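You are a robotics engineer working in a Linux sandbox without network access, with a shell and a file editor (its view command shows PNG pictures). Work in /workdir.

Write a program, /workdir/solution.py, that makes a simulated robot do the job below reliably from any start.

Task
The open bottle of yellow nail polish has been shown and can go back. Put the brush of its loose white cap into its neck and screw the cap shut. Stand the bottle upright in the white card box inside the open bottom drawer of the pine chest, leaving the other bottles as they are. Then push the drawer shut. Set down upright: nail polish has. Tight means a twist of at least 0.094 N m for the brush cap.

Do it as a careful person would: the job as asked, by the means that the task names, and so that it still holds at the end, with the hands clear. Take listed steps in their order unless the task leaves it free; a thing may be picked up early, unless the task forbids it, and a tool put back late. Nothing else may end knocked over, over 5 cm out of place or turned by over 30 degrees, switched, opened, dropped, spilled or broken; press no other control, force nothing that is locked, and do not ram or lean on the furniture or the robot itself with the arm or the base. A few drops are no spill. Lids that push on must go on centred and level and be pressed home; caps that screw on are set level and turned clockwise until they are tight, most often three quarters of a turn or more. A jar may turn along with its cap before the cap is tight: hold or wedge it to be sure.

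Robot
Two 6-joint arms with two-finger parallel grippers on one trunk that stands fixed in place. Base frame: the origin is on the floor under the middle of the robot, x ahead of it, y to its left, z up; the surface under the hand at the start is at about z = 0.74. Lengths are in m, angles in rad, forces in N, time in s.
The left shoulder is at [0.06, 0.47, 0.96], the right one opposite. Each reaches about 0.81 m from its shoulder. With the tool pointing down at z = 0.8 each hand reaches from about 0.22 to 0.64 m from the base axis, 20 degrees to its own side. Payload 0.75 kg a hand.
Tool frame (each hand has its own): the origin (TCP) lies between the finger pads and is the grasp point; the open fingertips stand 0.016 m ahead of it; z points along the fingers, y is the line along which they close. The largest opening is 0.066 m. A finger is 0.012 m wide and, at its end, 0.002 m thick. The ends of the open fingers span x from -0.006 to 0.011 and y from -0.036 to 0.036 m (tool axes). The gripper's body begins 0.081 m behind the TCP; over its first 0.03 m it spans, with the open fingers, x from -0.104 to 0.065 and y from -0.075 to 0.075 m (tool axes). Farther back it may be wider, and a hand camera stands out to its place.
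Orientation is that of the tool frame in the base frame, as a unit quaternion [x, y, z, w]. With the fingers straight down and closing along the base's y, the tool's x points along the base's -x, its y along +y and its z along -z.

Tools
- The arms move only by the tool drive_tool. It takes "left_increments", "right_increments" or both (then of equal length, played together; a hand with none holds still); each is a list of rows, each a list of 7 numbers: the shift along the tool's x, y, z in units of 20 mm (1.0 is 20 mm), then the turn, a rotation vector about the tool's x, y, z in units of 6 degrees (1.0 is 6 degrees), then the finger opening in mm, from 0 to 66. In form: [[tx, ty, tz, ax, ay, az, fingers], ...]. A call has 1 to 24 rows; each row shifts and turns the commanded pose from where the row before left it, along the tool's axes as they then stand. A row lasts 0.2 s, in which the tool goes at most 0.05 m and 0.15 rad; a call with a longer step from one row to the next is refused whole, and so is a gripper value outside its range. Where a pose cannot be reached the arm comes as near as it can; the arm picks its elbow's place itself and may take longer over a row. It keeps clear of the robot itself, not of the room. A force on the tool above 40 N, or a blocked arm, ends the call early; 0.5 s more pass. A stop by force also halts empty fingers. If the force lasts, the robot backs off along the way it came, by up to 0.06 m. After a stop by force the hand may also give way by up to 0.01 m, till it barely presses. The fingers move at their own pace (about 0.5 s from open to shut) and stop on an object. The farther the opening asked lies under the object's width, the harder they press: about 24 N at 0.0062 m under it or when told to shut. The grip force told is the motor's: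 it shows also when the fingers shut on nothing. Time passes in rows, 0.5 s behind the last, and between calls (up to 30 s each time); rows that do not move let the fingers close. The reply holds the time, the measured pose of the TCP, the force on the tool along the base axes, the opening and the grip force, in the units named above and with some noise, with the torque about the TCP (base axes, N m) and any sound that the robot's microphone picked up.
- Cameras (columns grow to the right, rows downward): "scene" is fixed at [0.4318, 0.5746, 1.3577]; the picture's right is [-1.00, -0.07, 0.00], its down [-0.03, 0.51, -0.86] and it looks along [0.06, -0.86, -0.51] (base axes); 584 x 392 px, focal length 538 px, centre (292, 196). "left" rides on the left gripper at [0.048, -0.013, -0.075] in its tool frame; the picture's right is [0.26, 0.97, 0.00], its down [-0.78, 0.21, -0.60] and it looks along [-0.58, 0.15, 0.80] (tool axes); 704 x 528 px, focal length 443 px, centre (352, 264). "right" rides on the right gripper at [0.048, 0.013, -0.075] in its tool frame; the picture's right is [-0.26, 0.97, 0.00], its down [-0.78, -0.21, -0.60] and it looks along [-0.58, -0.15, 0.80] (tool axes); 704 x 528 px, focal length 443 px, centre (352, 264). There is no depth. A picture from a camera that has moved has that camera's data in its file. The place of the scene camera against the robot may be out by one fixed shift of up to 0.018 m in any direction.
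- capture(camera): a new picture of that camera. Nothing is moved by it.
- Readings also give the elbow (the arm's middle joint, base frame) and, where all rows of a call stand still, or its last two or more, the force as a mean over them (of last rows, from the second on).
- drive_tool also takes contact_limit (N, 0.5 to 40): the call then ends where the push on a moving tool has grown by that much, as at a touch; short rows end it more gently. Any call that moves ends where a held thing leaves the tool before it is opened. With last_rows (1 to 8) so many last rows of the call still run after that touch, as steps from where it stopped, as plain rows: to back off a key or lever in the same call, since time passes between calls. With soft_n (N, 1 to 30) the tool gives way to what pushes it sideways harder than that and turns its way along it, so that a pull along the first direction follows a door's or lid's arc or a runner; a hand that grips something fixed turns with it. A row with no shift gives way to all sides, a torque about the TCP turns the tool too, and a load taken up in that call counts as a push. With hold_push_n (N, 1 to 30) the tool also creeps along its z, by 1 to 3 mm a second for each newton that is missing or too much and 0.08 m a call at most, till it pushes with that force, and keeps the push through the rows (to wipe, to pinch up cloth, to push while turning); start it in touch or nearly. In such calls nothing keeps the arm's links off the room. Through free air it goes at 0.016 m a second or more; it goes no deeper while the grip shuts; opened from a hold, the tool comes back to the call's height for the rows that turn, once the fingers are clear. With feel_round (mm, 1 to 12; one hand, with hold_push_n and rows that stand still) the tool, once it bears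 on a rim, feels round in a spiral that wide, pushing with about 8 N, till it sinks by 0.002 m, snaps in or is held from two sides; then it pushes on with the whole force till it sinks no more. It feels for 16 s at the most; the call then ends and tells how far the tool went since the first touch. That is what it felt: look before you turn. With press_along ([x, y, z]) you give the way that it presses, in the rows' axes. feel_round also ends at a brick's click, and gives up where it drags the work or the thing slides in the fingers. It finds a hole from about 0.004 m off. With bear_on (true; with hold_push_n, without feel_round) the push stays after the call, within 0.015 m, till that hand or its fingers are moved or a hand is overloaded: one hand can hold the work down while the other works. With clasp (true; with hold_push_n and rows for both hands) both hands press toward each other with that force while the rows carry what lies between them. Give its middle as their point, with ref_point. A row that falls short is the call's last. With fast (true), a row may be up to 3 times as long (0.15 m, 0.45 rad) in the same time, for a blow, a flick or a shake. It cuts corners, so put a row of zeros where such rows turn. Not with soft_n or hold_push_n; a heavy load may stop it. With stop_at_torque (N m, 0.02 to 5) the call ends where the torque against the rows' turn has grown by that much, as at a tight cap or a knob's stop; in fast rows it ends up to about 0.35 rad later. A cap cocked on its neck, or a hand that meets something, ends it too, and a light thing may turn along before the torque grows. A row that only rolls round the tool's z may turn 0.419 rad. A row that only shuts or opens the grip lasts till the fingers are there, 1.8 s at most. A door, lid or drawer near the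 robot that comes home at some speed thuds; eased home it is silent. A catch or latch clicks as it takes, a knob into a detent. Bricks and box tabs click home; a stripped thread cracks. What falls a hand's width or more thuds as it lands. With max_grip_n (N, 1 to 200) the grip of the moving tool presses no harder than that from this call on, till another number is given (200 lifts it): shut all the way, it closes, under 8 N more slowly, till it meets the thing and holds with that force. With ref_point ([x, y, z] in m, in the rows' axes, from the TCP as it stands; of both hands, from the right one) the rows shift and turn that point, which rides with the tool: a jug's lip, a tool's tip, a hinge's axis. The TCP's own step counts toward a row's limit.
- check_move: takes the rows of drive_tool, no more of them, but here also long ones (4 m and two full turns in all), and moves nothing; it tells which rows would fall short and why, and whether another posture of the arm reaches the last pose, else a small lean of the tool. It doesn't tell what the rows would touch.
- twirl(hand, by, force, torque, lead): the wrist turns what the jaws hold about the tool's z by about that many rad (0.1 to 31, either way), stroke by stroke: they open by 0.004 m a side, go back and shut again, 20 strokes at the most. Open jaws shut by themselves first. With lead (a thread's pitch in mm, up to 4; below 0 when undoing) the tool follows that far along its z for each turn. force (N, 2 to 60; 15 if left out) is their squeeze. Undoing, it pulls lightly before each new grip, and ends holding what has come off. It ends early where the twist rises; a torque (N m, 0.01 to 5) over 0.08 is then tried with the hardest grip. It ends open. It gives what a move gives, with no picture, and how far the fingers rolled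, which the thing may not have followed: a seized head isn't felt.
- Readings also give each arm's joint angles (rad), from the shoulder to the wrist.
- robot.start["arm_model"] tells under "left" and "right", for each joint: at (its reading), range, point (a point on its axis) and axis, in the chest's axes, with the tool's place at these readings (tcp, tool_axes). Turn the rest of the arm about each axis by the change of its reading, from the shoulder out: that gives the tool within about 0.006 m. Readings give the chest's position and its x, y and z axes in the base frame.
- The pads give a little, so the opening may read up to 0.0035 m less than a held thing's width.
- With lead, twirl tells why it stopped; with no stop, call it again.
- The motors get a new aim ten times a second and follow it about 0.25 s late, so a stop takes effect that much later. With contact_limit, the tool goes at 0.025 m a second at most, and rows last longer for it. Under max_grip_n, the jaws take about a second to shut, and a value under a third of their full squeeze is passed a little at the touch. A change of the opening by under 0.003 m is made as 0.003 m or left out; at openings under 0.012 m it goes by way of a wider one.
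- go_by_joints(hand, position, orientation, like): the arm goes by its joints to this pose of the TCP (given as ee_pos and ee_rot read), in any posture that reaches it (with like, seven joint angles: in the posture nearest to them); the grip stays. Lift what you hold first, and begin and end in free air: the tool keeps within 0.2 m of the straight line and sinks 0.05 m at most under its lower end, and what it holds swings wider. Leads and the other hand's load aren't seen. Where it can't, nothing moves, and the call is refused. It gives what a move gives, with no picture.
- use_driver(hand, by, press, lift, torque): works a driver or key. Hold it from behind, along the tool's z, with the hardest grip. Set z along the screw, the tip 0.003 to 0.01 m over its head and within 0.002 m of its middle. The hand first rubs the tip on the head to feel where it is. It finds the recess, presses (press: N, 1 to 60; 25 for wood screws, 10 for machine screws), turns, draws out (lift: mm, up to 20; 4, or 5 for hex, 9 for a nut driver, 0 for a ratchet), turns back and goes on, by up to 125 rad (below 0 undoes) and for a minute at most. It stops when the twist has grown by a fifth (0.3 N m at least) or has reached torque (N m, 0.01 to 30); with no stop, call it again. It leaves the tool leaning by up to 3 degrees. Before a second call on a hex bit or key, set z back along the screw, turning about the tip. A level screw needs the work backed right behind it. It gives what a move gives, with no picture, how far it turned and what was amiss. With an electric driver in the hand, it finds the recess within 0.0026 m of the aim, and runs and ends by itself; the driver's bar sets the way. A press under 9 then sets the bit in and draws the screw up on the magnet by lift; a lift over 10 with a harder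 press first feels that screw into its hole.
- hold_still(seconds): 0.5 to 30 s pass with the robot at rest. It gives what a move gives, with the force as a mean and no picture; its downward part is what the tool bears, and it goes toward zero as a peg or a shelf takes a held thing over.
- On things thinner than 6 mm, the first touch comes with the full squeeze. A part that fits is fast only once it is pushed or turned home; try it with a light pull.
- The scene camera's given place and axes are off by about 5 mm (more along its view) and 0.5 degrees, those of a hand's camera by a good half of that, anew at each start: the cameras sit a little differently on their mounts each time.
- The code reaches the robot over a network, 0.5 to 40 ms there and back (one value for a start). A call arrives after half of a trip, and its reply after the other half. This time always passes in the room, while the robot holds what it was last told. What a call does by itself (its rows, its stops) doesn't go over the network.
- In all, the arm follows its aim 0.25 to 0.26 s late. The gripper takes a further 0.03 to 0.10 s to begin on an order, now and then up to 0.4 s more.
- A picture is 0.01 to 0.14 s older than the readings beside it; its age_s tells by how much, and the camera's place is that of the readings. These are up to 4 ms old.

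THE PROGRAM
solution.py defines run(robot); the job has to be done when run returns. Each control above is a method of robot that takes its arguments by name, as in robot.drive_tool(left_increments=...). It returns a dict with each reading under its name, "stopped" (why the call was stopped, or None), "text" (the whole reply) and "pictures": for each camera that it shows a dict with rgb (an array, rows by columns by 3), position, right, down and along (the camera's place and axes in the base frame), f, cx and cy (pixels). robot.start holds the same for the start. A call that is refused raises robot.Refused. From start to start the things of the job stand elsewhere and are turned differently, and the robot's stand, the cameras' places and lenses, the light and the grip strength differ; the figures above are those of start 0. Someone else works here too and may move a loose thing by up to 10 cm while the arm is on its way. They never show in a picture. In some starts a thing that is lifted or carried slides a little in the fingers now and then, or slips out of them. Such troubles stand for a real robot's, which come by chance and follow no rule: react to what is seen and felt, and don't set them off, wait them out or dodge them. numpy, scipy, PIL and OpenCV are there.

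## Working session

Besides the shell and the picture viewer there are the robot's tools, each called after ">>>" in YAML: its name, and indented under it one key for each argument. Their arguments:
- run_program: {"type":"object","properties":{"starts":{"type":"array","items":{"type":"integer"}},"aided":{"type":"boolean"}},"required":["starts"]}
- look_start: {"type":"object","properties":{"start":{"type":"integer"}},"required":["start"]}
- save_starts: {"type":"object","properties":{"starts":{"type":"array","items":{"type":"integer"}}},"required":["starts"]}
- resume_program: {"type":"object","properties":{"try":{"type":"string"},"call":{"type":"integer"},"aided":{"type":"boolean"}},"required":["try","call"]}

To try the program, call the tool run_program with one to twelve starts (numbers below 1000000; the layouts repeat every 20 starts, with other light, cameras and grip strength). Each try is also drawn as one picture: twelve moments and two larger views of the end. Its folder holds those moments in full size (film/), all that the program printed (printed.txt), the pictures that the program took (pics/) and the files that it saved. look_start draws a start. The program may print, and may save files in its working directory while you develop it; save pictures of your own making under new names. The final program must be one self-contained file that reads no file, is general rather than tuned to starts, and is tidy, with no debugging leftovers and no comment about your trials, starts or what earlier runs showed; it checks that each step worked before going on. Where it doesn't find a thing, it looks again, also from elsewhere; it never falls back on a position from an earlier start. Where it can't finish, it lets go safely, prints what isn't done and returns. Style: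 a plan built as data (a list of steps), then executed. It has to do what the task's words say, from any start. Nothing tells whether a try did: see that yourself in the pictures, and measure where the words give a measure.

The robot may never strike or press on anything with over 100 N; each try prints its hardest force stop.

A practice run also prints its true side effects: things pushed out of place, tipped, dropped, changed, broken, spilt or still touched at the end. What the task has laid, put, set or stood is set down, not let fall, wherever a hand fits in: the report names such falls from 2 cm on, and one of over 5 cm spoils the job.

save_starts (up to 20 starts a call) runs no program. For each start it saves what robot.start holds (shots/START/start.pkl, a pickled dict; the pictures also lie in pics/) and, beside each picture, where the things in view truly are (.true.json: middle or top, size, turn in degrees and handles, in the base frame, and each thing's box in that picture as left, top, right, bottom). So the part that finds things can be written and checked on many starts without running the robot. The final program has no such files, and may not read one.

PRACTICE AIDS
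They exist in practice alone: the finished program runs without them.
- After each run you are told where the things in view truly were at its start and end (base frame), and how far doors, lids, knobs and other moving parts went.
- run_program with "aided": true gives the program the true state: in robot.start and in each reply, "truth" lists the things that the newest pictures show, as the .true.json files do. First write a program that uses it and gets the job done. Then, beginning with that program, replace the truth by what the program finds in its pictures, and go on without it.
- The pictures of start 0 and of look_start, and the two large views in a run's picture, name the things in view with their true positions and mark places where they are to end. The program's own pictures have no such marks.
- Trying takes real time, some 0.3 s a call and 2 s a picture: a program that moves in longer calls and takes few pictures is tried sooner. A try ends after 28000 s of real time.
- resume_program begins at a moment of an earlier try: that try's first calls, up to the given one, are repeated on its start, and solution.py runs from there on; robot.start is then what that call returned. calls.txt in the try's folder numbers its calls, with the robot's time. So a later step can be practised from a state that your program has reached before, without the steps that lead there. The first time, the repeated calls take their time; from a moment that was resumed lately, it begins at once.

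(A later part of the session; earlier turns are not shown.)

View /workdir/v/scenes0.png

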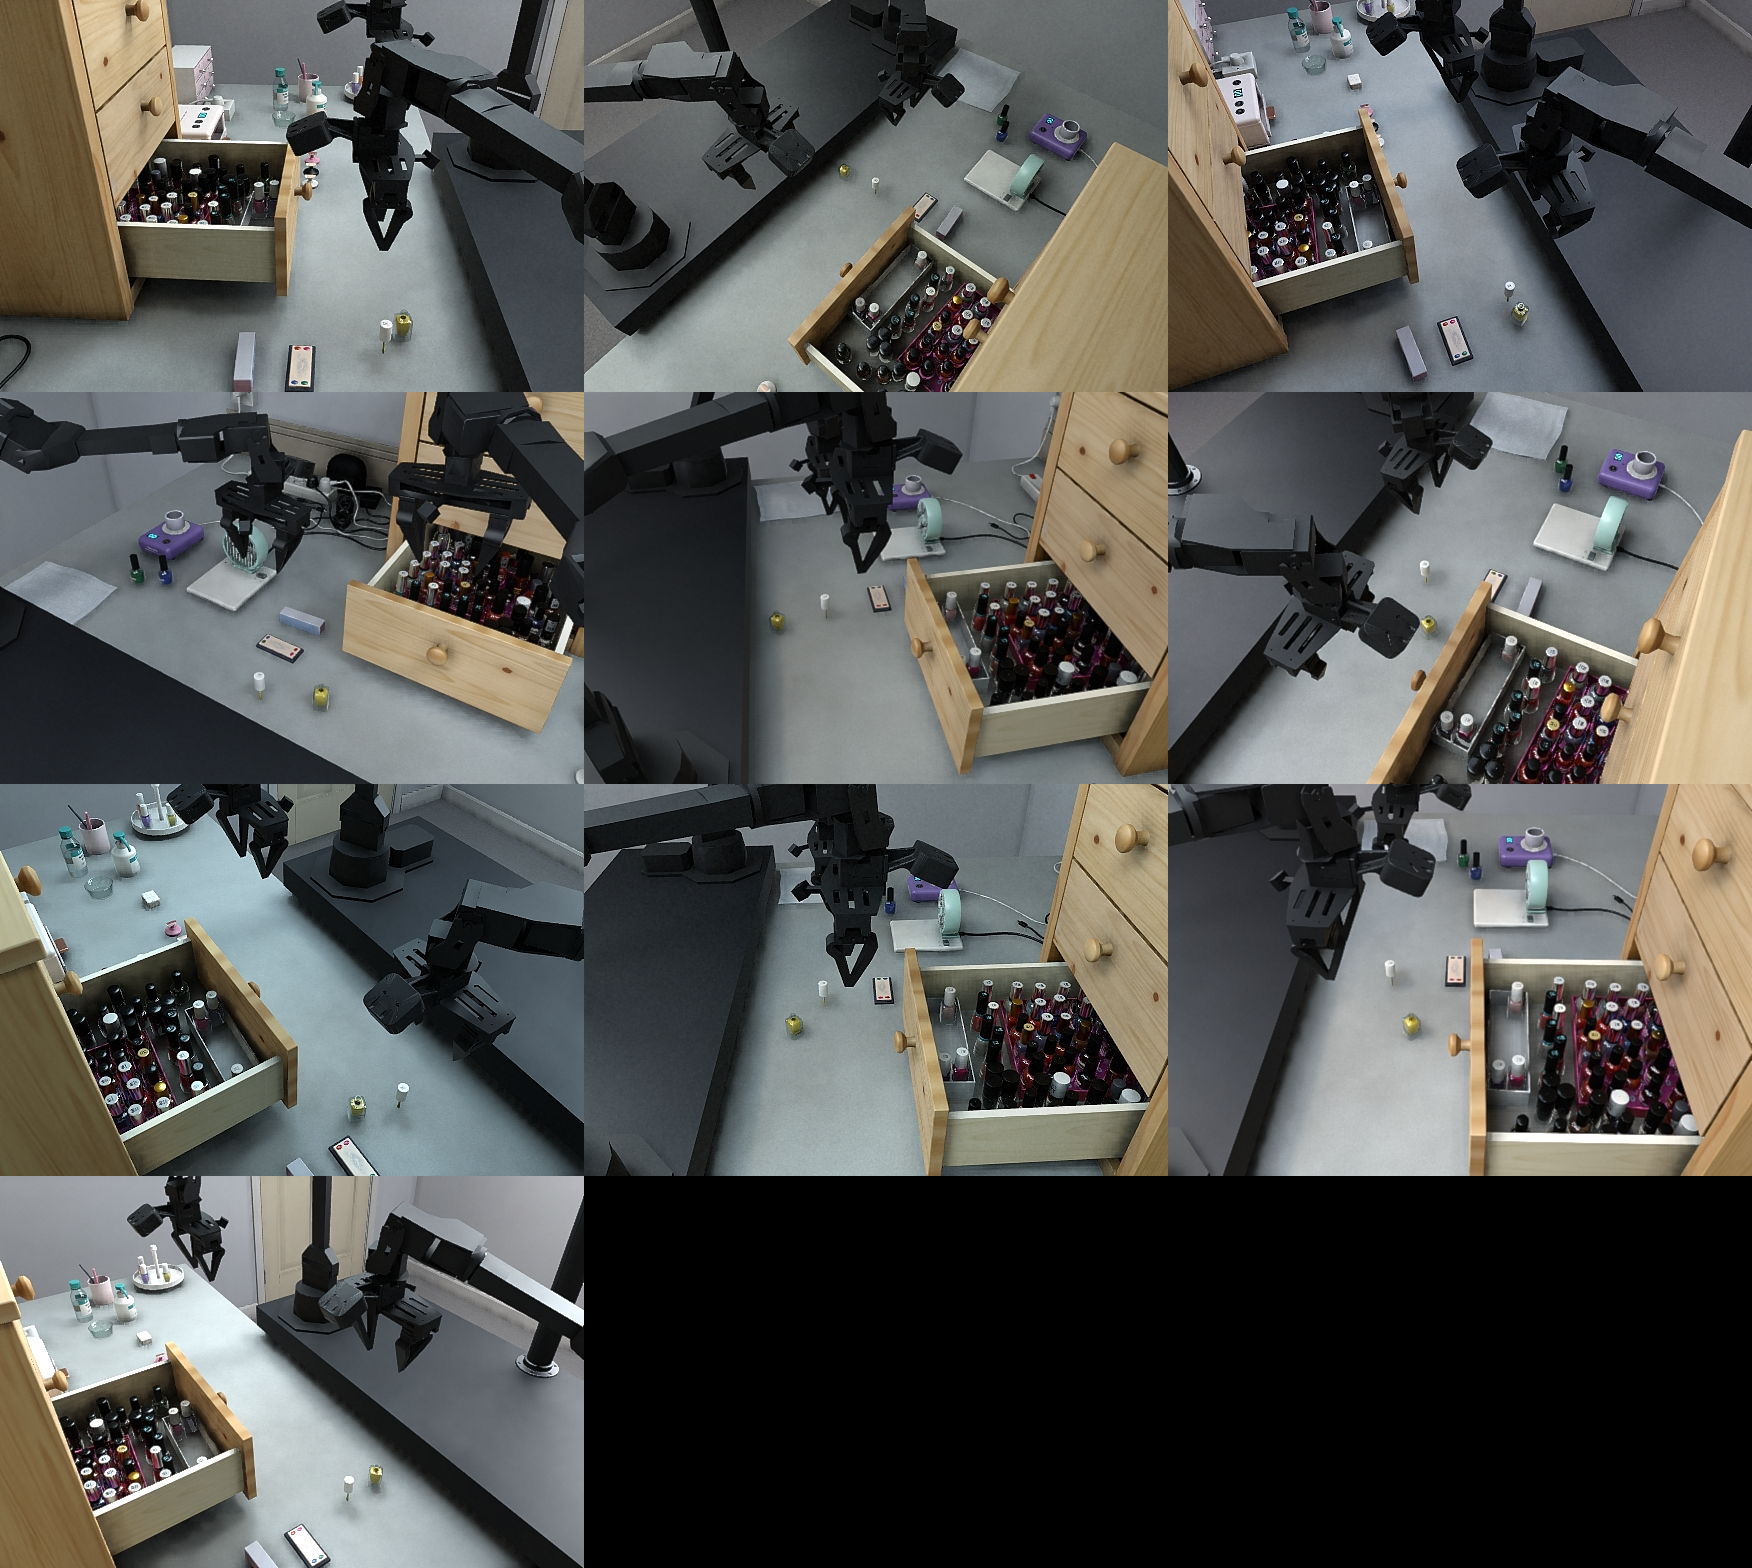

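View /workdir/v/scenes1.png

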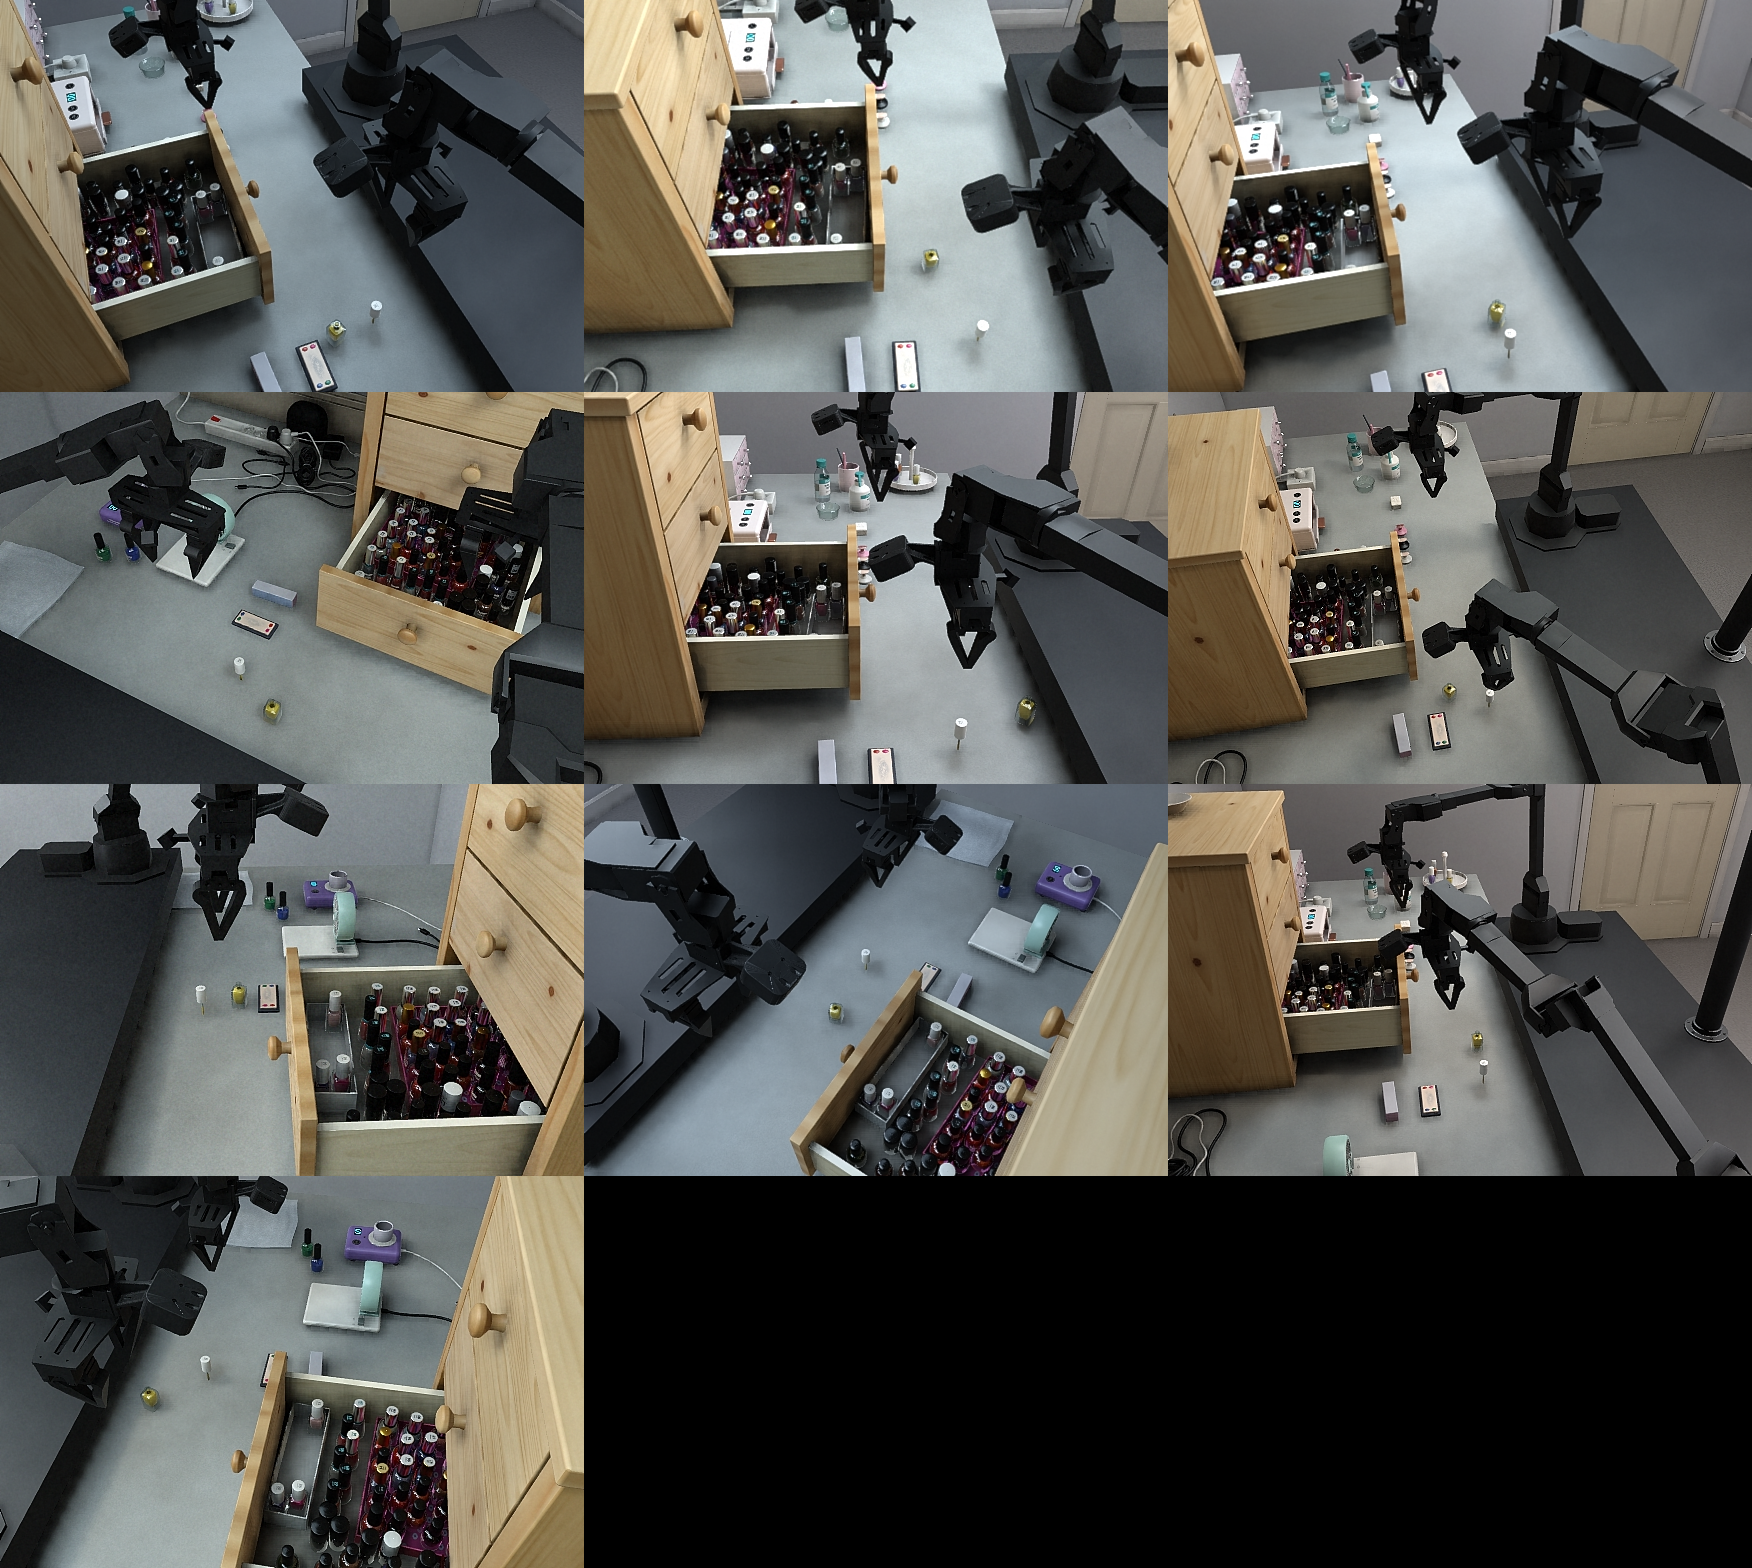

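```bash
cd /workdir; cat > summ.py <<'E'
import json,pickle,numpy as np
np.set_printoptions(precision=3,suppress=True,linewidth=200)
for s in range(20):
    st=pickle.load(open(f'shots/{s}/start.pkl','rb'))
    t=json.load(open(f'shots/{s}/pics/000_scene.true.json'))['things']
    print('==',s,'L',np.array(st['left_ee_pos']),'R',np.array(st['right_ee_pos']),'cam',np.array(st['pictures']['scene']['position']),st['pictures']['scene']['f'],st['pictures']['left']['f'],st['pictures']['right']['f'], st['arm_model']['left']['point'][0])
    out=[]
    for o in t:
        n=o['name']
        if n=='bottom drawer': out.append(f"drawer {o['handles']} {o['axis']} {o['now']}")
        elif n in('brush cap','nail polish bottle') and 'foot_top_z' in o and o['foot_top_z'][0]<0.78: out.append(f"{n[:5]} {o['centre']} y{o['yaw']} t{o['tilt']}")
        elif n=='card box': out.append(f"box {o['centre']} {o['yaw']}")
        elif 'centre' not in o or 'size' not in o: 
            if s<2: out.append(str(o))
        elif n not in ('brush cap','nail polish bottle','swatch plate','buffing block'): out.append(f"{n} {o['centre']}")
    print('    ',' | '.join(out))
E
python3 summ.py
```

```text
== 0 L [0.353 0.022 0.984] R [ 0.326 -0.262  1.056] cam [0.432 0.575 1.358] 538.5 443.2 443.2 [0.06, 0.47, -0.0481]
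     nail  [0.3, -0.036, 0.765] y10.0 t0 | drawer [[0.455, -0.248, 0.87]] [-1.0, 0.0, 0.0] 0.253 | brush [0.33, 0.0, 0.769] y-90.0 t0 | box [0.535, -0.202, 0.818] -93.0
== 1 L [0.347 0.069 0.985] R [ 0.321 -0.269  1.095] cam [ 0.704 -0.466  1.633] 414.1 443.2 443.2 [0.06, 0.47, -0.048]
     nail  [0.233, -0.009, 0.765] y99.0 t0 | {'name': 'white card box', 'top': [0.535, -0.202, 0.802], 'size': [0.186, 0.054], 'yaw': -93.0} | drawer [[0.455, -0.248, 0.87]] [-1.0, 0.0, 0.0] 0.253 | brush [0.33, 0.0, 0.769] y-90.0 t0 | {'name': 'dryer fan', 'centre': [0.614, 0.24, 0.812], 'moves': 'turns', 'axis': [-1.0, 0.0, 0.0], 'pivot': [0.617, 0.24, 0.812], 'now': 0.0, 'shut_open': [0.0, 360.0]} | nail dryer [0.572, 0.24, 0.802]
== 2 L [0.274 0.094 1.062] R [ 0.306 -0.178  1.083] cam [0.521 0.426 1.58 ] 489.2 443.2 443.2 [0.06, 0.47, -0.048]
     nail  [0.275, 0.09, 0.765] y34.0 t0 | drawer [[0.405, -0.198, 0.87]] [-1.0, 0.0, 0.0] 0.253 | brush [0.28, 0.05, 0.769] y-90.0 t0 | box [0.485, -0.152, 0.818] -93.0
== 3 L [0.352 0.037 0.984] R [ 0.337 -0.248  1.093] cam [-0.211 -0.375  1.462] 538.5 443.2 443.2 [0.06, 0.47, -0.0481]
     nail  [0.323, -0.094, 0.765] y21.0 t0 | drawer [[0.405, -0.248, 0.87]] [-1.0, 0.0, 0.0] 0.253 | brush [0.28, 0.0, 0.769] y-90.0 t0 | box [0.485, -0.202, 0.818] -93.0
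== 4 L [0.353 0.02  0.984] R [ 0.36  -0.335  1.098] cam [ 0.277 -0.837  1.441] 500.7 443.2 443.2 [0.06, 0.47, -0.0481]
     nail  [0.231, -0.069, 0.765] y-34.0 t0 | drawer [[0.455, -0.298, 0.87]] [-1.0, 0.0, 0.0] 0.253 | brush [0.33, -0.05, 0.769] y-90.0 t0
== 5 L [0.349 0.061 0.985] R [ 0.386 -0.26   1.012] cam [ 0.664 -0.487  1.586] 532.0 443.2 443.2 [0.06, 0.47, -0.048]
     nail  [0.389, -0.05, 0.765] y-116.0 t0 | drawer [[0.455, -0.197, 0.87]] [-1.0, 0.0, 0.0] 0.253 | brush [0.33, 0.05, 0.769] y-90.0 t0 | box [0.536, -0.152, 0.818] -93.0
== 6 L [0.352 0.042 0.984] R [ 0.403 -0.323  1.066] cam [0.726 0.31  1.502] 521.6 443.2 443.2 [0.06, 0.47, -0.0481]
     nail  [0.398, -0.026, 0.765] y155.0 t0 | drawer [[0.455, -0.247, 0.87]] [-1.0, 0.0, 0.0] 0.253 | brush [0.33, 0.0, 0.769] y-90.0 t0
== 7 L [0.352 0.037 0.984] R [ 0.386 -0.297  1.059] cam [ 0.386 -0.798  1.41 ] 517.3 443.2 443.2 [0.06, 0.47, -0.0481]
     nail  [0.277, -0.081, 0.765] y40.0 t0 | drawer [[0.455, -0.248, 0.87]] [-1.0, 0.0, 0.0] 0.253 | brush [0.33, 0.0, 0.769] y-90.0 t0
== 8 L [0.353 0.016 1.004] R [ 0.325 -0.264  1.057] cam [ 0.478 -0.722  1.467] 538.5 443.2 443.2 [0.06, 0.47, -0.0481]
     nail  [0.378, -0.119, 0.765] y-52.0 t0 | drawer [[0.455, -0.248, 0.87]] [-1.0, 0.0, 0.0] 0.253 | brush [0.33, 0.0, 0.769] y-90.0 t0 | box [0.535, -0.202, 0.818] -93.0
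== 9 L [0.29  0.004 1.057] R [ 0.402 -0.394  1.078] cam [0.733 0.413 1.459] 466.0 443.2 443.2 [0.06, 0.47, -0.0481]
     nail  [0.261, -0.003, 0.765] y45.0 t0 | drawer [[0.455, -0.248, 0.87]] [-1.0, 0.0, 0.0] 0.253 | brush [0.33, 0.0, 0.769] y-90.0 t0
== 10 L [0.29  0.018 1.046] R [ 0.453 -0.357  1.021] cam [0.549 0.351 1.542] 505.1 443.2 443.2 [0.06, 0.47, -0.048]
     nail  [0.351, 0.004, 0.765] y-72.0 t0 | drawer [[0.405, -0.248, 0.87]] [-1.0, 0.0, 0.0] 0.253
== 11 L [0.289 0.021 1.037] R [ 0.478 -0.364  1.009] cam [0.51  0.339 1.592] 538.5 443.2 443.2 [0.06, 0.47, -0.048]
     nail  [0.393, -0.141, 0.765] y98.0 t0 | drawer [[0.455, -0.248, 0.87]] [-1.0, 0.0, 0.0] 0.253
== 12 L [0.29  0.017 1.035] R [ 0.392 -0.324  1.031] cam [0.535 0.481 1.411] 506.6 443.2 443.2 [0.06, 0.47, -0.048]
     nail  [0.327, -0.074, 0.765] y49.0 t0 | drawer [[0.455, -0.247, 0.87]] [-1.0, 0.0, 0.0] 0.253 | brush [0.33, 0.0, 0.769] y-90.0 t0
== 13 L [0.29  0.005 1.05 ] R [ 0.421 -0.395  1.087] cam [-0.104 -0.36   1.573] 538.5 443.2 443.2 [0.06, 0.47, -0.048]
     nail  [0.29, -0.136, 0.765] y-179.0 t0 | drawer [[0.455, -0.298, 0.87]] [-1.0, 0.0, 0.0] 0.253 | brush [0.33, -0.05, 0.769] y-90.0 t0
== 14 L [0.352 0.035 0.984] R [ 0.441 -0.35   1.035] cam [0.491 0.571 1.398] 538.5 443.2 443.2 [0.06, 0.47, -0.048]
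     nail  [0.21, -0.057, 0.765] y48.0 t0 | drawer [[0.455, -0.248, 0.87]] [-1.0, 0.0, 0.0] 0.253 | brush [0.33, 0.0, 0.769] y-90.0 t0
== 15 L [0.349 0.058 0.985] R [ 0.398 -0.363  1.102] cam [0.517 0.6   1.823] 538.5 443.2 443.2 [0.06, 0.47, -0.048]
     nail  [0.413, -0.04, 0.765] y-56.0 t0 | drawer [[0.455, -0.248, 0.87]] [-1.0, 0.0, 0.0] 0.253 | brush [0.33, 0.0, 0.769] y-90.0 t0
== 16 L [0.348 0.061 1.034] R [ 0.347 -0.233  1.064] cam [ 0.399 -0.776  1.348] 538.5 443.2 443.2 [0.06, 0.47, -0.048]
     nail  [0.346, 0.025, 0.765] y-104.0 t0 | drawer [[0.405, -0.248, 0.87]] [-1.0, 0.0, 0.0] 0.253 | brush [0.28, 0.0, 0.769] y-90.0 t0 | box [0.485, -0.202, 0.818] -93.0
== 17 L [0.35  0.05  0.984] R [ 0.376 -0.368  1.098] cam [ 0.699 -0.543  1.589] 499.3 443.2 443.2 [0.06, 0.47, -0.048]
     nail  [0.347, -0.137, 0.765] y20.0 t0 | drawer [[0.455, -0.248, 0.87]] [-1.0, 0.0, 0.0] 0.253 | brush [0.33, 0.0, 0.769] y-90.0 t0
== 18 L [ 0.354 -0.002  0.983] R [ 0.427 -0.381  1.018] cam [0.452 0.835 1.569] 538.5 443.2 443.2 [0.06, 0.47, -0.0481]
     nail  [0.275, -0.115, 0.765] y180.0 t0 | drawer [[0.405, -0.247, 0.87]] [-1.0, 0.0, 0.0] 0.253 | brush [0.28, 0.0, 0.769] y-90.0 t0
== 19 L [0.353 0.026 0.984] R [ 0.347 -0.346  1.09 ] cam [ 0.594 -0.705  1.536] 538.5 443.2 443.2 [0.06, 0.47, -0.048]
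     nail  [0.245, -0.128, 0.765] y-109.0 t0 | drawer [[0.455, -0.298, 0.87]] [-1.0, 0.0, 0.0] 0.253 | brush [0.33, -0.05, 0.769] y-90.0 t0
```

>>> look_start:
  start: 1

```text
clock: 0.0
left_ee_pos: [0.3475, 0.0686, 0.9851]
left_ee_rot: [0.001, 1.0, 0.005, -0.003]
left_ft_force: [1.0, -0.1, -0.1]
left_torque: [0.04, 0.05, 0.0]
left_grip_width: 0.066
left_grasp_force: 0.0
left_joint angles: [0.949, 0.501, 0.0, 1.103, 0.0, 1.55, 0.948]
left_elbow: [0.174, 0.3099, 1.1951]
right_ee_pos: [0.321, -0.2689, 1.0953]
right_ee_rot: [0.001, 1.0, -0.003, -0.004]
right_ft_force: [-1.0, 0.1, -0.3]
right_torque: [0.03, -0.02, 0.0]
right_grip_width: 0.066
right_grasp_force: 0.0
right_joint angles: [0.658, -0.087, 0.0, 1.553, 0.0, 1.686, 0.656]
right_elbow: [0.0861, -0.4501, 1.2641]
chest position: [-0.0001, -0.0001, 0.9599]
chest axes: [[1.0, -0.0002, 0.0], [0.0002, 1.0, 0.0], [0.0, 0.0, 1.0]]
pictures: runs/002_start1/pics/000_scene.png, runs/002_start1/pics/000_right.png, runs/002_start1/pics/000_left.png
```

View /workdir/runs/002_start1/pics/000_scene.png

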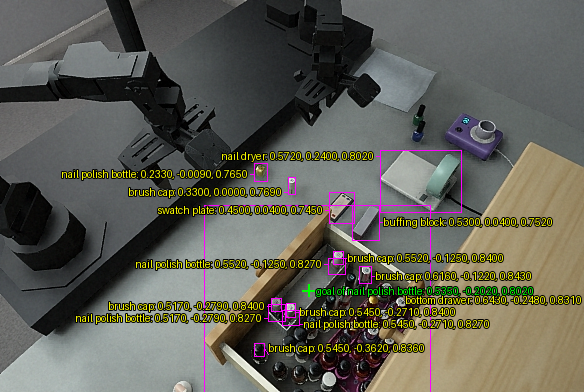

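```bash
cd /workdir; python3 -c "
from PIL import Image
import json
W=Image.new('RGB',(1600,800))
for i,s in enumerate([0,3,12,14,16,8,10,6]):
    t=json.load(open(f'shots/{s}/pics/000_scene.true.json'))['things']
    im=Image.open(f'shots/{s}/pics/000_scene.png')
    k=0
    for o in t:
        if o['name'] in('brush cap','nail polish bottle') and o['foot_top_z'][0]<0.78:
            b=o['box'];cx=(b[0]+b[2])//2;cy=(b[1]+b[3])//2
            W.paste(im.crop((cx-12,cy-25,cx+13,cy+25)).resize((200,400),Image.BICUBIC),(i*200,400*(o['name']=='brush cap')))
W.save('v/a.png')
"
```

```text
(no output)
```

View /workdir/v/a.png

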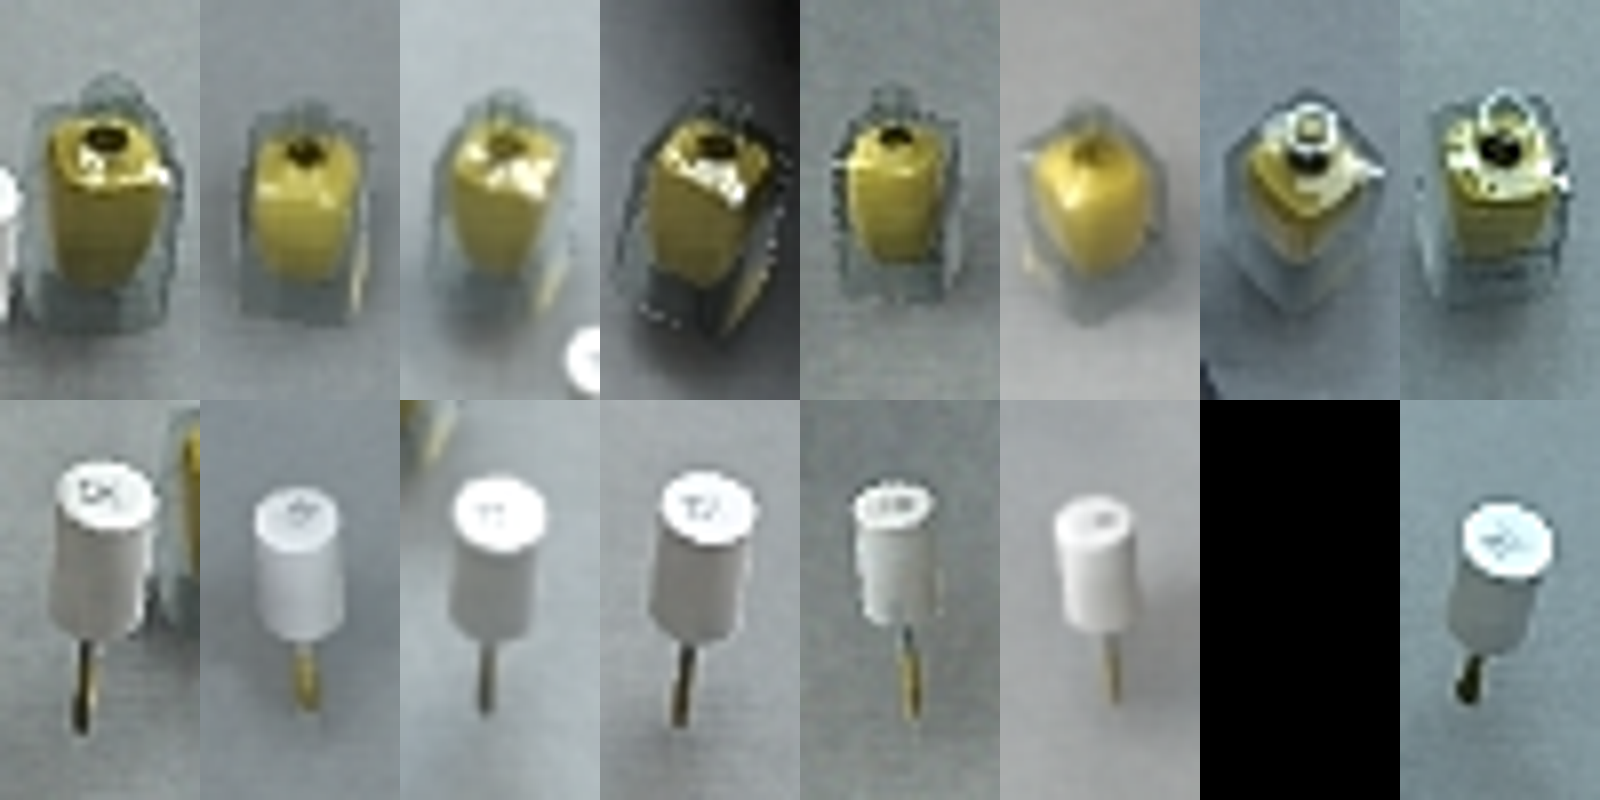

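```bash
cd /workdir
cat > lib0.py <<'E'
import numpy as np, pickle
from scipy.spatial.transform import Rotation as Rot
np.set_printoptions(precision=4,suppress=True,linewidth=200)
def down(yaw=0.0):
    return Rot.from_euler('z',yaw).as_matrix()@np.diag([-1.,1,-1])
class Rig:
    def __init__(s,robot):
        s.r=robot; s.last=robot.start; s.log=[]
        s.cmd={h:s.pose(h) for h in('left','right')}
        s.grip={h:robot.start[h+'_grip_width']*1000 for h in('left','right')}
    def pose(s,h):
        return np.array(s.last[h+'_ee_pos']),Rot.from_quat(s.last[h+'_ee_rot']).as_matrix()
    def keep(s,rep,tag=''):
        if 'right_ee_pos' in rep: s.last=rep
        s.log.append((tag,rep)); return rep
    def rows(s,p0,R0,p1,R1,g,step=0.03,ang=0.12):
        rv=Rot.from_matrix(R0.T@R1).as_rotvec()
        n=int(max(1,np.ceil(np.linalg.norm(p1-p0)/step),np.ceil(np.linalg.norm(rv)/ang)))
        out=[];R=R0
        for i in range(n):
            d=R.T@(p1-p0)/n
            out.append([*map(float,d/0.02),*map(float,np.degrees(rv/n)/6),float(g)])
            R=R@Rot.from_rotvec(rv/n).as_matrix()
        return out
    def go(s,h,p,R,g=None,tag='',base='cmd',step=0.03,still=0,**kw):
        if g is not None: s.grip[h]=g
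        p0,R0=s.cmd[h] if base=='cmd' else s.pose(h)
        rows=s.rows(p0,R0,np.array(p,float),R,s.grip[h],step)+[[0,0,0,0,0,0,float(s.grip[h])]]*still
        for i in range(0,len(rows),24):
            rep=s.keep(s.r.drive_tool(**{h+'_increments':rows[i:i+24]},**kw),tag)
        s.cmd[h]=(np.array(p,float),R)
        pm,Rm=s.pose(h)
        print(tag,'t',rep['clock'],'err mm',(pm-p)*1000,'deg',np.degrees(Rot.from_matrix(Rm@R.T).as_rotvec()).round(2),'F',rep[h+'_ft_force'],'T',rep[h+'_torque'],'w',rep[h+'_grip_width'],rep[h+'_grasp_force'],rep['stopped'],list(rep.get('pictures',{})))
        return rep
    def cap(s,c,tag=''):
        return s.keep(s.r.capture(camera=c),tag)
    def save(s):
        pickle.dump(s.log,open('log.pkl','wb'))
E
cat > e1.py <<'E'
def run(robot):
    g=Rig(robot)
    T=robot.start['truth']
    print(type(T), T if not isinstance(T,list) else T[:2])
    try:
        g.go('left',[0.28,0.25,1.0],down(0),tag='leftaway')
        print(g.last['text'])
        c=np.array([0.33,0,0.785])
        g.go('right',[0.28,-0.1,0.95],down(0),tag='a')
        r=g.cap('right','a'); print(r['text'], r.keys())
        for k in range(3): g.go('right',[0.28,-0.1,0.95],down(0),tag='same')
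        for i,(d,y) in enumerate([((0,0,.13),0),((-0.03,0,.13),0),((-0.03,-0.03,.13),0),((-0.03,-0.03,.1),0),((0,0,.1),0),((0,0,.1),0.8),((0,0,.1),1.6),((0,0,.05),1.6),((0,0,.05),0.8),((0,0,.05),0)]):
            g.go('right',c+d,down(y),tag=f'p{i}')
            g.cap('right',f'p{i}')
        g.cap('scene','s')
    finally:
        g.save()
E
cat lib0.py e1.py > solution.py
```

```text
(no output)
```

>>> run_program:
  starts: [0]
  aided: true

```text
start 0: the program ran to its end; ended at 20 s after 27 calls; force stops 0; side effects: none; picture: runs/003_start0/film.png
truly, at the start (base frame, m): nail polish bottle middle [0.3, -0.036, 0.765], turned 10.0 degrees; bottom drawer middle [0.643, -0.248, 0.831], slid to 0.253 (shut 0.0, open 0.27); brush cap middle [0.33, 0.0, 0.769], turned -90.0 degrees; swatch plate middle [0.45, 0.04, 0.745], turned -90.0 degrees; brush cap middle [0.517, -0.279, 0.84], turned -94.0 degrees; buffing block middle [0.53, 0.04, 0.752], turned -86.0 degrees; brush cap middle [0.545, -0.271, 0.84], turned -94.0 degrees; nail polish bottle middle [0.517, -0.279, 0.827], turned -94.0 degrees; brush cap middle [0.545, -0.362, 0.836], turned -60.0 degrees; nail polish bottle middle [0.545, -0.271, 0.827], turned -94.0 degrees; brush cap middle [0.616, -0.122, 0.843], turned -70.0 degrees; card box middle [0.535, -0.202, 0.818], turned -93.0 degrees; brush cap middle [0.601, -0.153, 0.843], turned -105.0 degrees; brush cap middle [0.592, -0.266, 0.843], turned -98.0 degrees; brush cap middle [0.581, -0.319, 0.833], turned -120.0 degrees; brush cap middle [0.589, -0.294, 0.833], turned -50.0 degrees
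truly, at the end (base frame, m): nail polish bottle middle [0.3, -0.036, 0.765], turned 10.0 degrees; bottom drawer middle [0.643, -0.248, 0.831], slid to 0.253 (shut 0.0, open 0.27); brush cap middle [0.33, 0.0, 0.769], turned -90.0 degrees; swatch plate middle [0.45, 0.04, 0.745], turned -90.0 degrees; buffing block middle [0.53, 0.04, 0.752], turned -86.0 degrees; card box middle [0.535, -0.202, 0.818], turned -93.0 degrees; brush cap middle [0.616, -0.122, 0.843], turned -70.0 degrees; brush cap middle [0.601, -0.153, 0.843], turned -105.0 degrees; brush cap middle [0.49, 0.365, 0.779], turned -90.0 degrees; brush cap middle [0.611, -0.182, 0.843], turned -85.0 degrees; nail polish bottle middle [0.517, -0.279, 0.827], turned -94.0 degrees; brush cap middle [0.517, -0.279, 0.84], turned -94.0 degrees; nail polish bottle middle [0.595, -0.211, 0.824], turned -80.0 degrees; brush cap middle [0.595, -0.211, 0.843], turned -80.0 degrees; settled polish bottle middle [0.49, 0.365, 0.765], turned -90.0 degrees; nail polish bottle middle [0.545, -0.271, 0.827], turned -94.0 degrees
truly, parts that move: bottom drawer slides from 0 (shut) to 270 (open) mm: 253 at the start, 253 to 253 on the way, 253 at the end
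.2828, 0.2469, 0.9987]
left_ee_rot: [0.003, 1.0, 0.002, -0.004]
left_ft_force: [9.5, -10.9, 3.8]
left_torque: [0.25, 0.17, 0.0]
left_grip_width: 0.066
left_grasp_force: 0.0
left_joint angles: [0.784, -0.117, 0.0, 1.911, 0.003, 1.354, 0.777]
left_elbow: [0.0771, 0.4531, 1.2649]
right_ee_pos: [0.326, -0.262, 1.0558]
right_ee_rot: [-0.001, 1.0, -0.003, -0.002]
right_ft_force: [2.5, 1.2, 1.0]
right_torque: [0.03, 0.17, 0.01]
right_grip_width: 0.066
right_grasp_force: 0.0
right_joint angles: [0.663, -0.068, 0.0, 1.663, 0.0, 1.553, 0.661]
right_elbow: [0.091, -0.4461, 1.2629]
left joints allow a turn about the tool's z of: [3.84, -2.269]
chest position: [0.0001, 0.0001, 0.96]
chest axes: [[1.0, 0.0, 0.0], [0.0, 1.0, 0.0], [0.0, 0.0, 1.0]]
a t 4.1 err mm [-3.3 -3.5  1.4] deg [-0.34 -0.11 -0.23] F [-7.0, -13.4, -1.3] T [-0.24, 0.29, -0.01] w 0.066 0.1 None []
taken dict_keys(['stopped', 'text', 'taken', 'truth', 'pictures'])
same t 4.9 err mm [-3.2 -2.2  1.3] deg [-0.23 -0.11 -0.23] F [-6.6, -13.0, -1.1] T [-0.19, 0.22, -0.04] w 0.066 0.1 None []
same t 5.6 err mm [-3.2 -2.1  1.4] deg [-0.23 -0.23 -0.11] F [-6.2, -12.7, -1.5] T [-0.19, 0.21, 0.01] w 0.066 0.1 None []
same t 6.4 err mm [-3.1 -1.9  1.5] deg [-0.23 -0.23 -0.11] F [-6.4, -12.1, -1.4] T [-0.17, 0.19, 0.03] w 0.066 0.1 None []
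p0 t 7.7 err mm [ 0.6 -2.8  1.6] deg [-0.11 -0.34 -0.11] F [-10.9, -21.0, -3.6] T [0.28, -0.08, 0.02] w 0.066 0.0 None []
p1 t 8.5 err mm [  1.8  -1.6 -19. ] deg [-2.06  0.69 -0.11] F [13.2, 23.5, -1.2] T [-0.27, 0.22, 0.04] w 0.066 0.1 None []
p2 t 9.3 err mm [ -1.2   0.6 -16.7] deg [-1.83  0.57 -0.34] F [11.1, 20.7, -0.6] T [-0.23, 0.21, -0.08] w 0.066 0.0 None []
p3 t 10.2 err mm [-0.7  0.2 -1.3] deg [-0.46 -0.11 -0.23] F [4.5, 9.5, 2.8] T [-0.29, 0.24, -0.07] w 0.066 0.0 None []
p4 t 11.2 err mm [-2.  -0.9  1.4] deg [-0.11 -0.23 -0.23] F [-11.9, -20.8, -1.4] T [0.31, -0.1, -0.06] w 0.066 0.0 None []
p5 t 13.2 err mm [0.2 0.3 1.6] deg [-0.21 -0.09 -0.19] F [-2.7, -5.6, 2.7] T [-0.41, 0.1, -0.03] w 0.066 0.0 None []
p6 t 15.2 err mm [0.7 0.4 1.4] deg [-0.16 -0.16 -0.38] F [0.5, 1.2, 3.6] T [-0.39, 0.07, -0.01] w 0.066 0.1 None []
p7 t 16.2 err mm [2.2 1.5 6.1] deg [ 0.25 -0.4  -0.21] F [1.0, 3.2, 5.3] T [-0.35, 0.1, -0.02] w 0.066 0.1 None []
p8 t 18.1 err mm [ 1.4 -1.1  1.6] deg [-0.27 -0.24  0.47] F [-1.7, -3.3, 3.4] T [-0.32, 0.09, 0.05] w 0.066 0.1 None []
p9 t 20.1 err mm [ 1.5 -0.9  1.5] deg [-0.34 -0.34  0.46] F [-1.9, -3.5, 3.7] T [-0.38, 0.11, 0.07] w 0.066 0.0 None []
```

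```bash
cd /workdir; ls runs/003_start0 runs/003_start0/pics; head -c 1200 runs/003_start0/printed.txt; cat > mont.py <<'E'
import sys
from PIL import Image
out=sys.argv[1]; cols=int(sys.argv[2]); sc=float(sys.argv[3]); fs=sys.argv[4:]
ims=[Image.open(f).convert('RGB') for f in fs]
w=int(max(i.width for i in ims)*sc);h=int(max(i.height for i in ims)*sc)
W=Image.new('RGB',(w*cols,h*((len(ims)+cols-1)//cols)))
for k,i in enumerate(ims): W.paste(i.resize((int(i.width*sc),int(i.height*sc)),Image.LANCZOS),(w*(k%cols),h*(k//cols)))
W.save(out)
E
python3 mont.py v/a.png 3 0.8 $(ls runs/003_start0/pics/*.png | tail -12)
```

```text
runs/003_start0:
calls.txt
film
film.png
log.pkl
pics
printed.txt
solution.py

runs/003_start0/pics:
000_left.json
000_left.png
000_right.json
000_right.png
000_scene.json
000_scene.png
003_right.json
003_right.png
009_right.json
009_right.png
011_right.json
011_right.png
013_right.json
013_right.png
015_right.json
015_right.png
018_right.json
018_right.png
020_right.json
020_right.png
022_right.json
022_right.png
024_right.json
024_right.png
027_right.json
027_right.png
029_right.json
029_right.png
030_scene.json
030_scene.png
<class 'list'> [{'name': 'nail polish bottle', 'centre': [0.3, -0.036, 0.765], 'size': [0.026, 0.026, 0.05], 'yaw': 10.0, 'tilt': 0, 'foot_top_z': [0.74, 0.79]}, {'name': 'bottom drawer', 'centre': [0.643, -0.248, 0.831], 'handles': [[0.455, -0.248, 0.87]], 'moves': 'slides', 'axis': [-1.0, 0.0, 0.0], 'now': 0.253, 'shut_open': [0.0, 0.27]}]
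leftaway t 2.2 err mm [ 2.8 -3.1 -1.3] deg [ 0.23  0.46 -0.34] F [9.5, -10.9, 3.8] T [0.25, 0.17, 0.0] w 0.066 0.0 None []
clock: 2.2
left_ee_pos: [0.2828, 0.2469, 0.9987]
left_ee_rot: [0.003, 1.0, 0.002, -0.004]
left_ft_force: [9.5, -10.9, 3.8]
left_torque: [0.25, 0.17, 0.0]
left_grip_width: 0.066
left_grasp_force: 0.0
left_joint angles: [0.784, -0.117, 0.0, 1.911, 0.003, 1.354, 0.777]
left_elbow: [0.0771, 0.4531, 1.2649]
right_ee_pos: [0.326, -0.262, 1.0558]
right_ee_rot: [-0.001, 1.0, -0.003, -0.002]
right_ft_force: [2.5, 1.2, 1.0]
right_torque: [0.03, 0.17, 0.01]
right_grip_width: 0.066
right_grasp_force: 0.0
right_joint angles: [0.663, -0.068, 0.0, 1.663, 0.0, 1.553, 0.661]
right_elbow: [0.091, -0.4461, 1.2629]
left joints allow a turn about the tool's z of: [3.84, -2.269]
chest position: [0.0001, 0.0001, 0.96]
chest axes: [[1.0, 0.0, 0.0]
```

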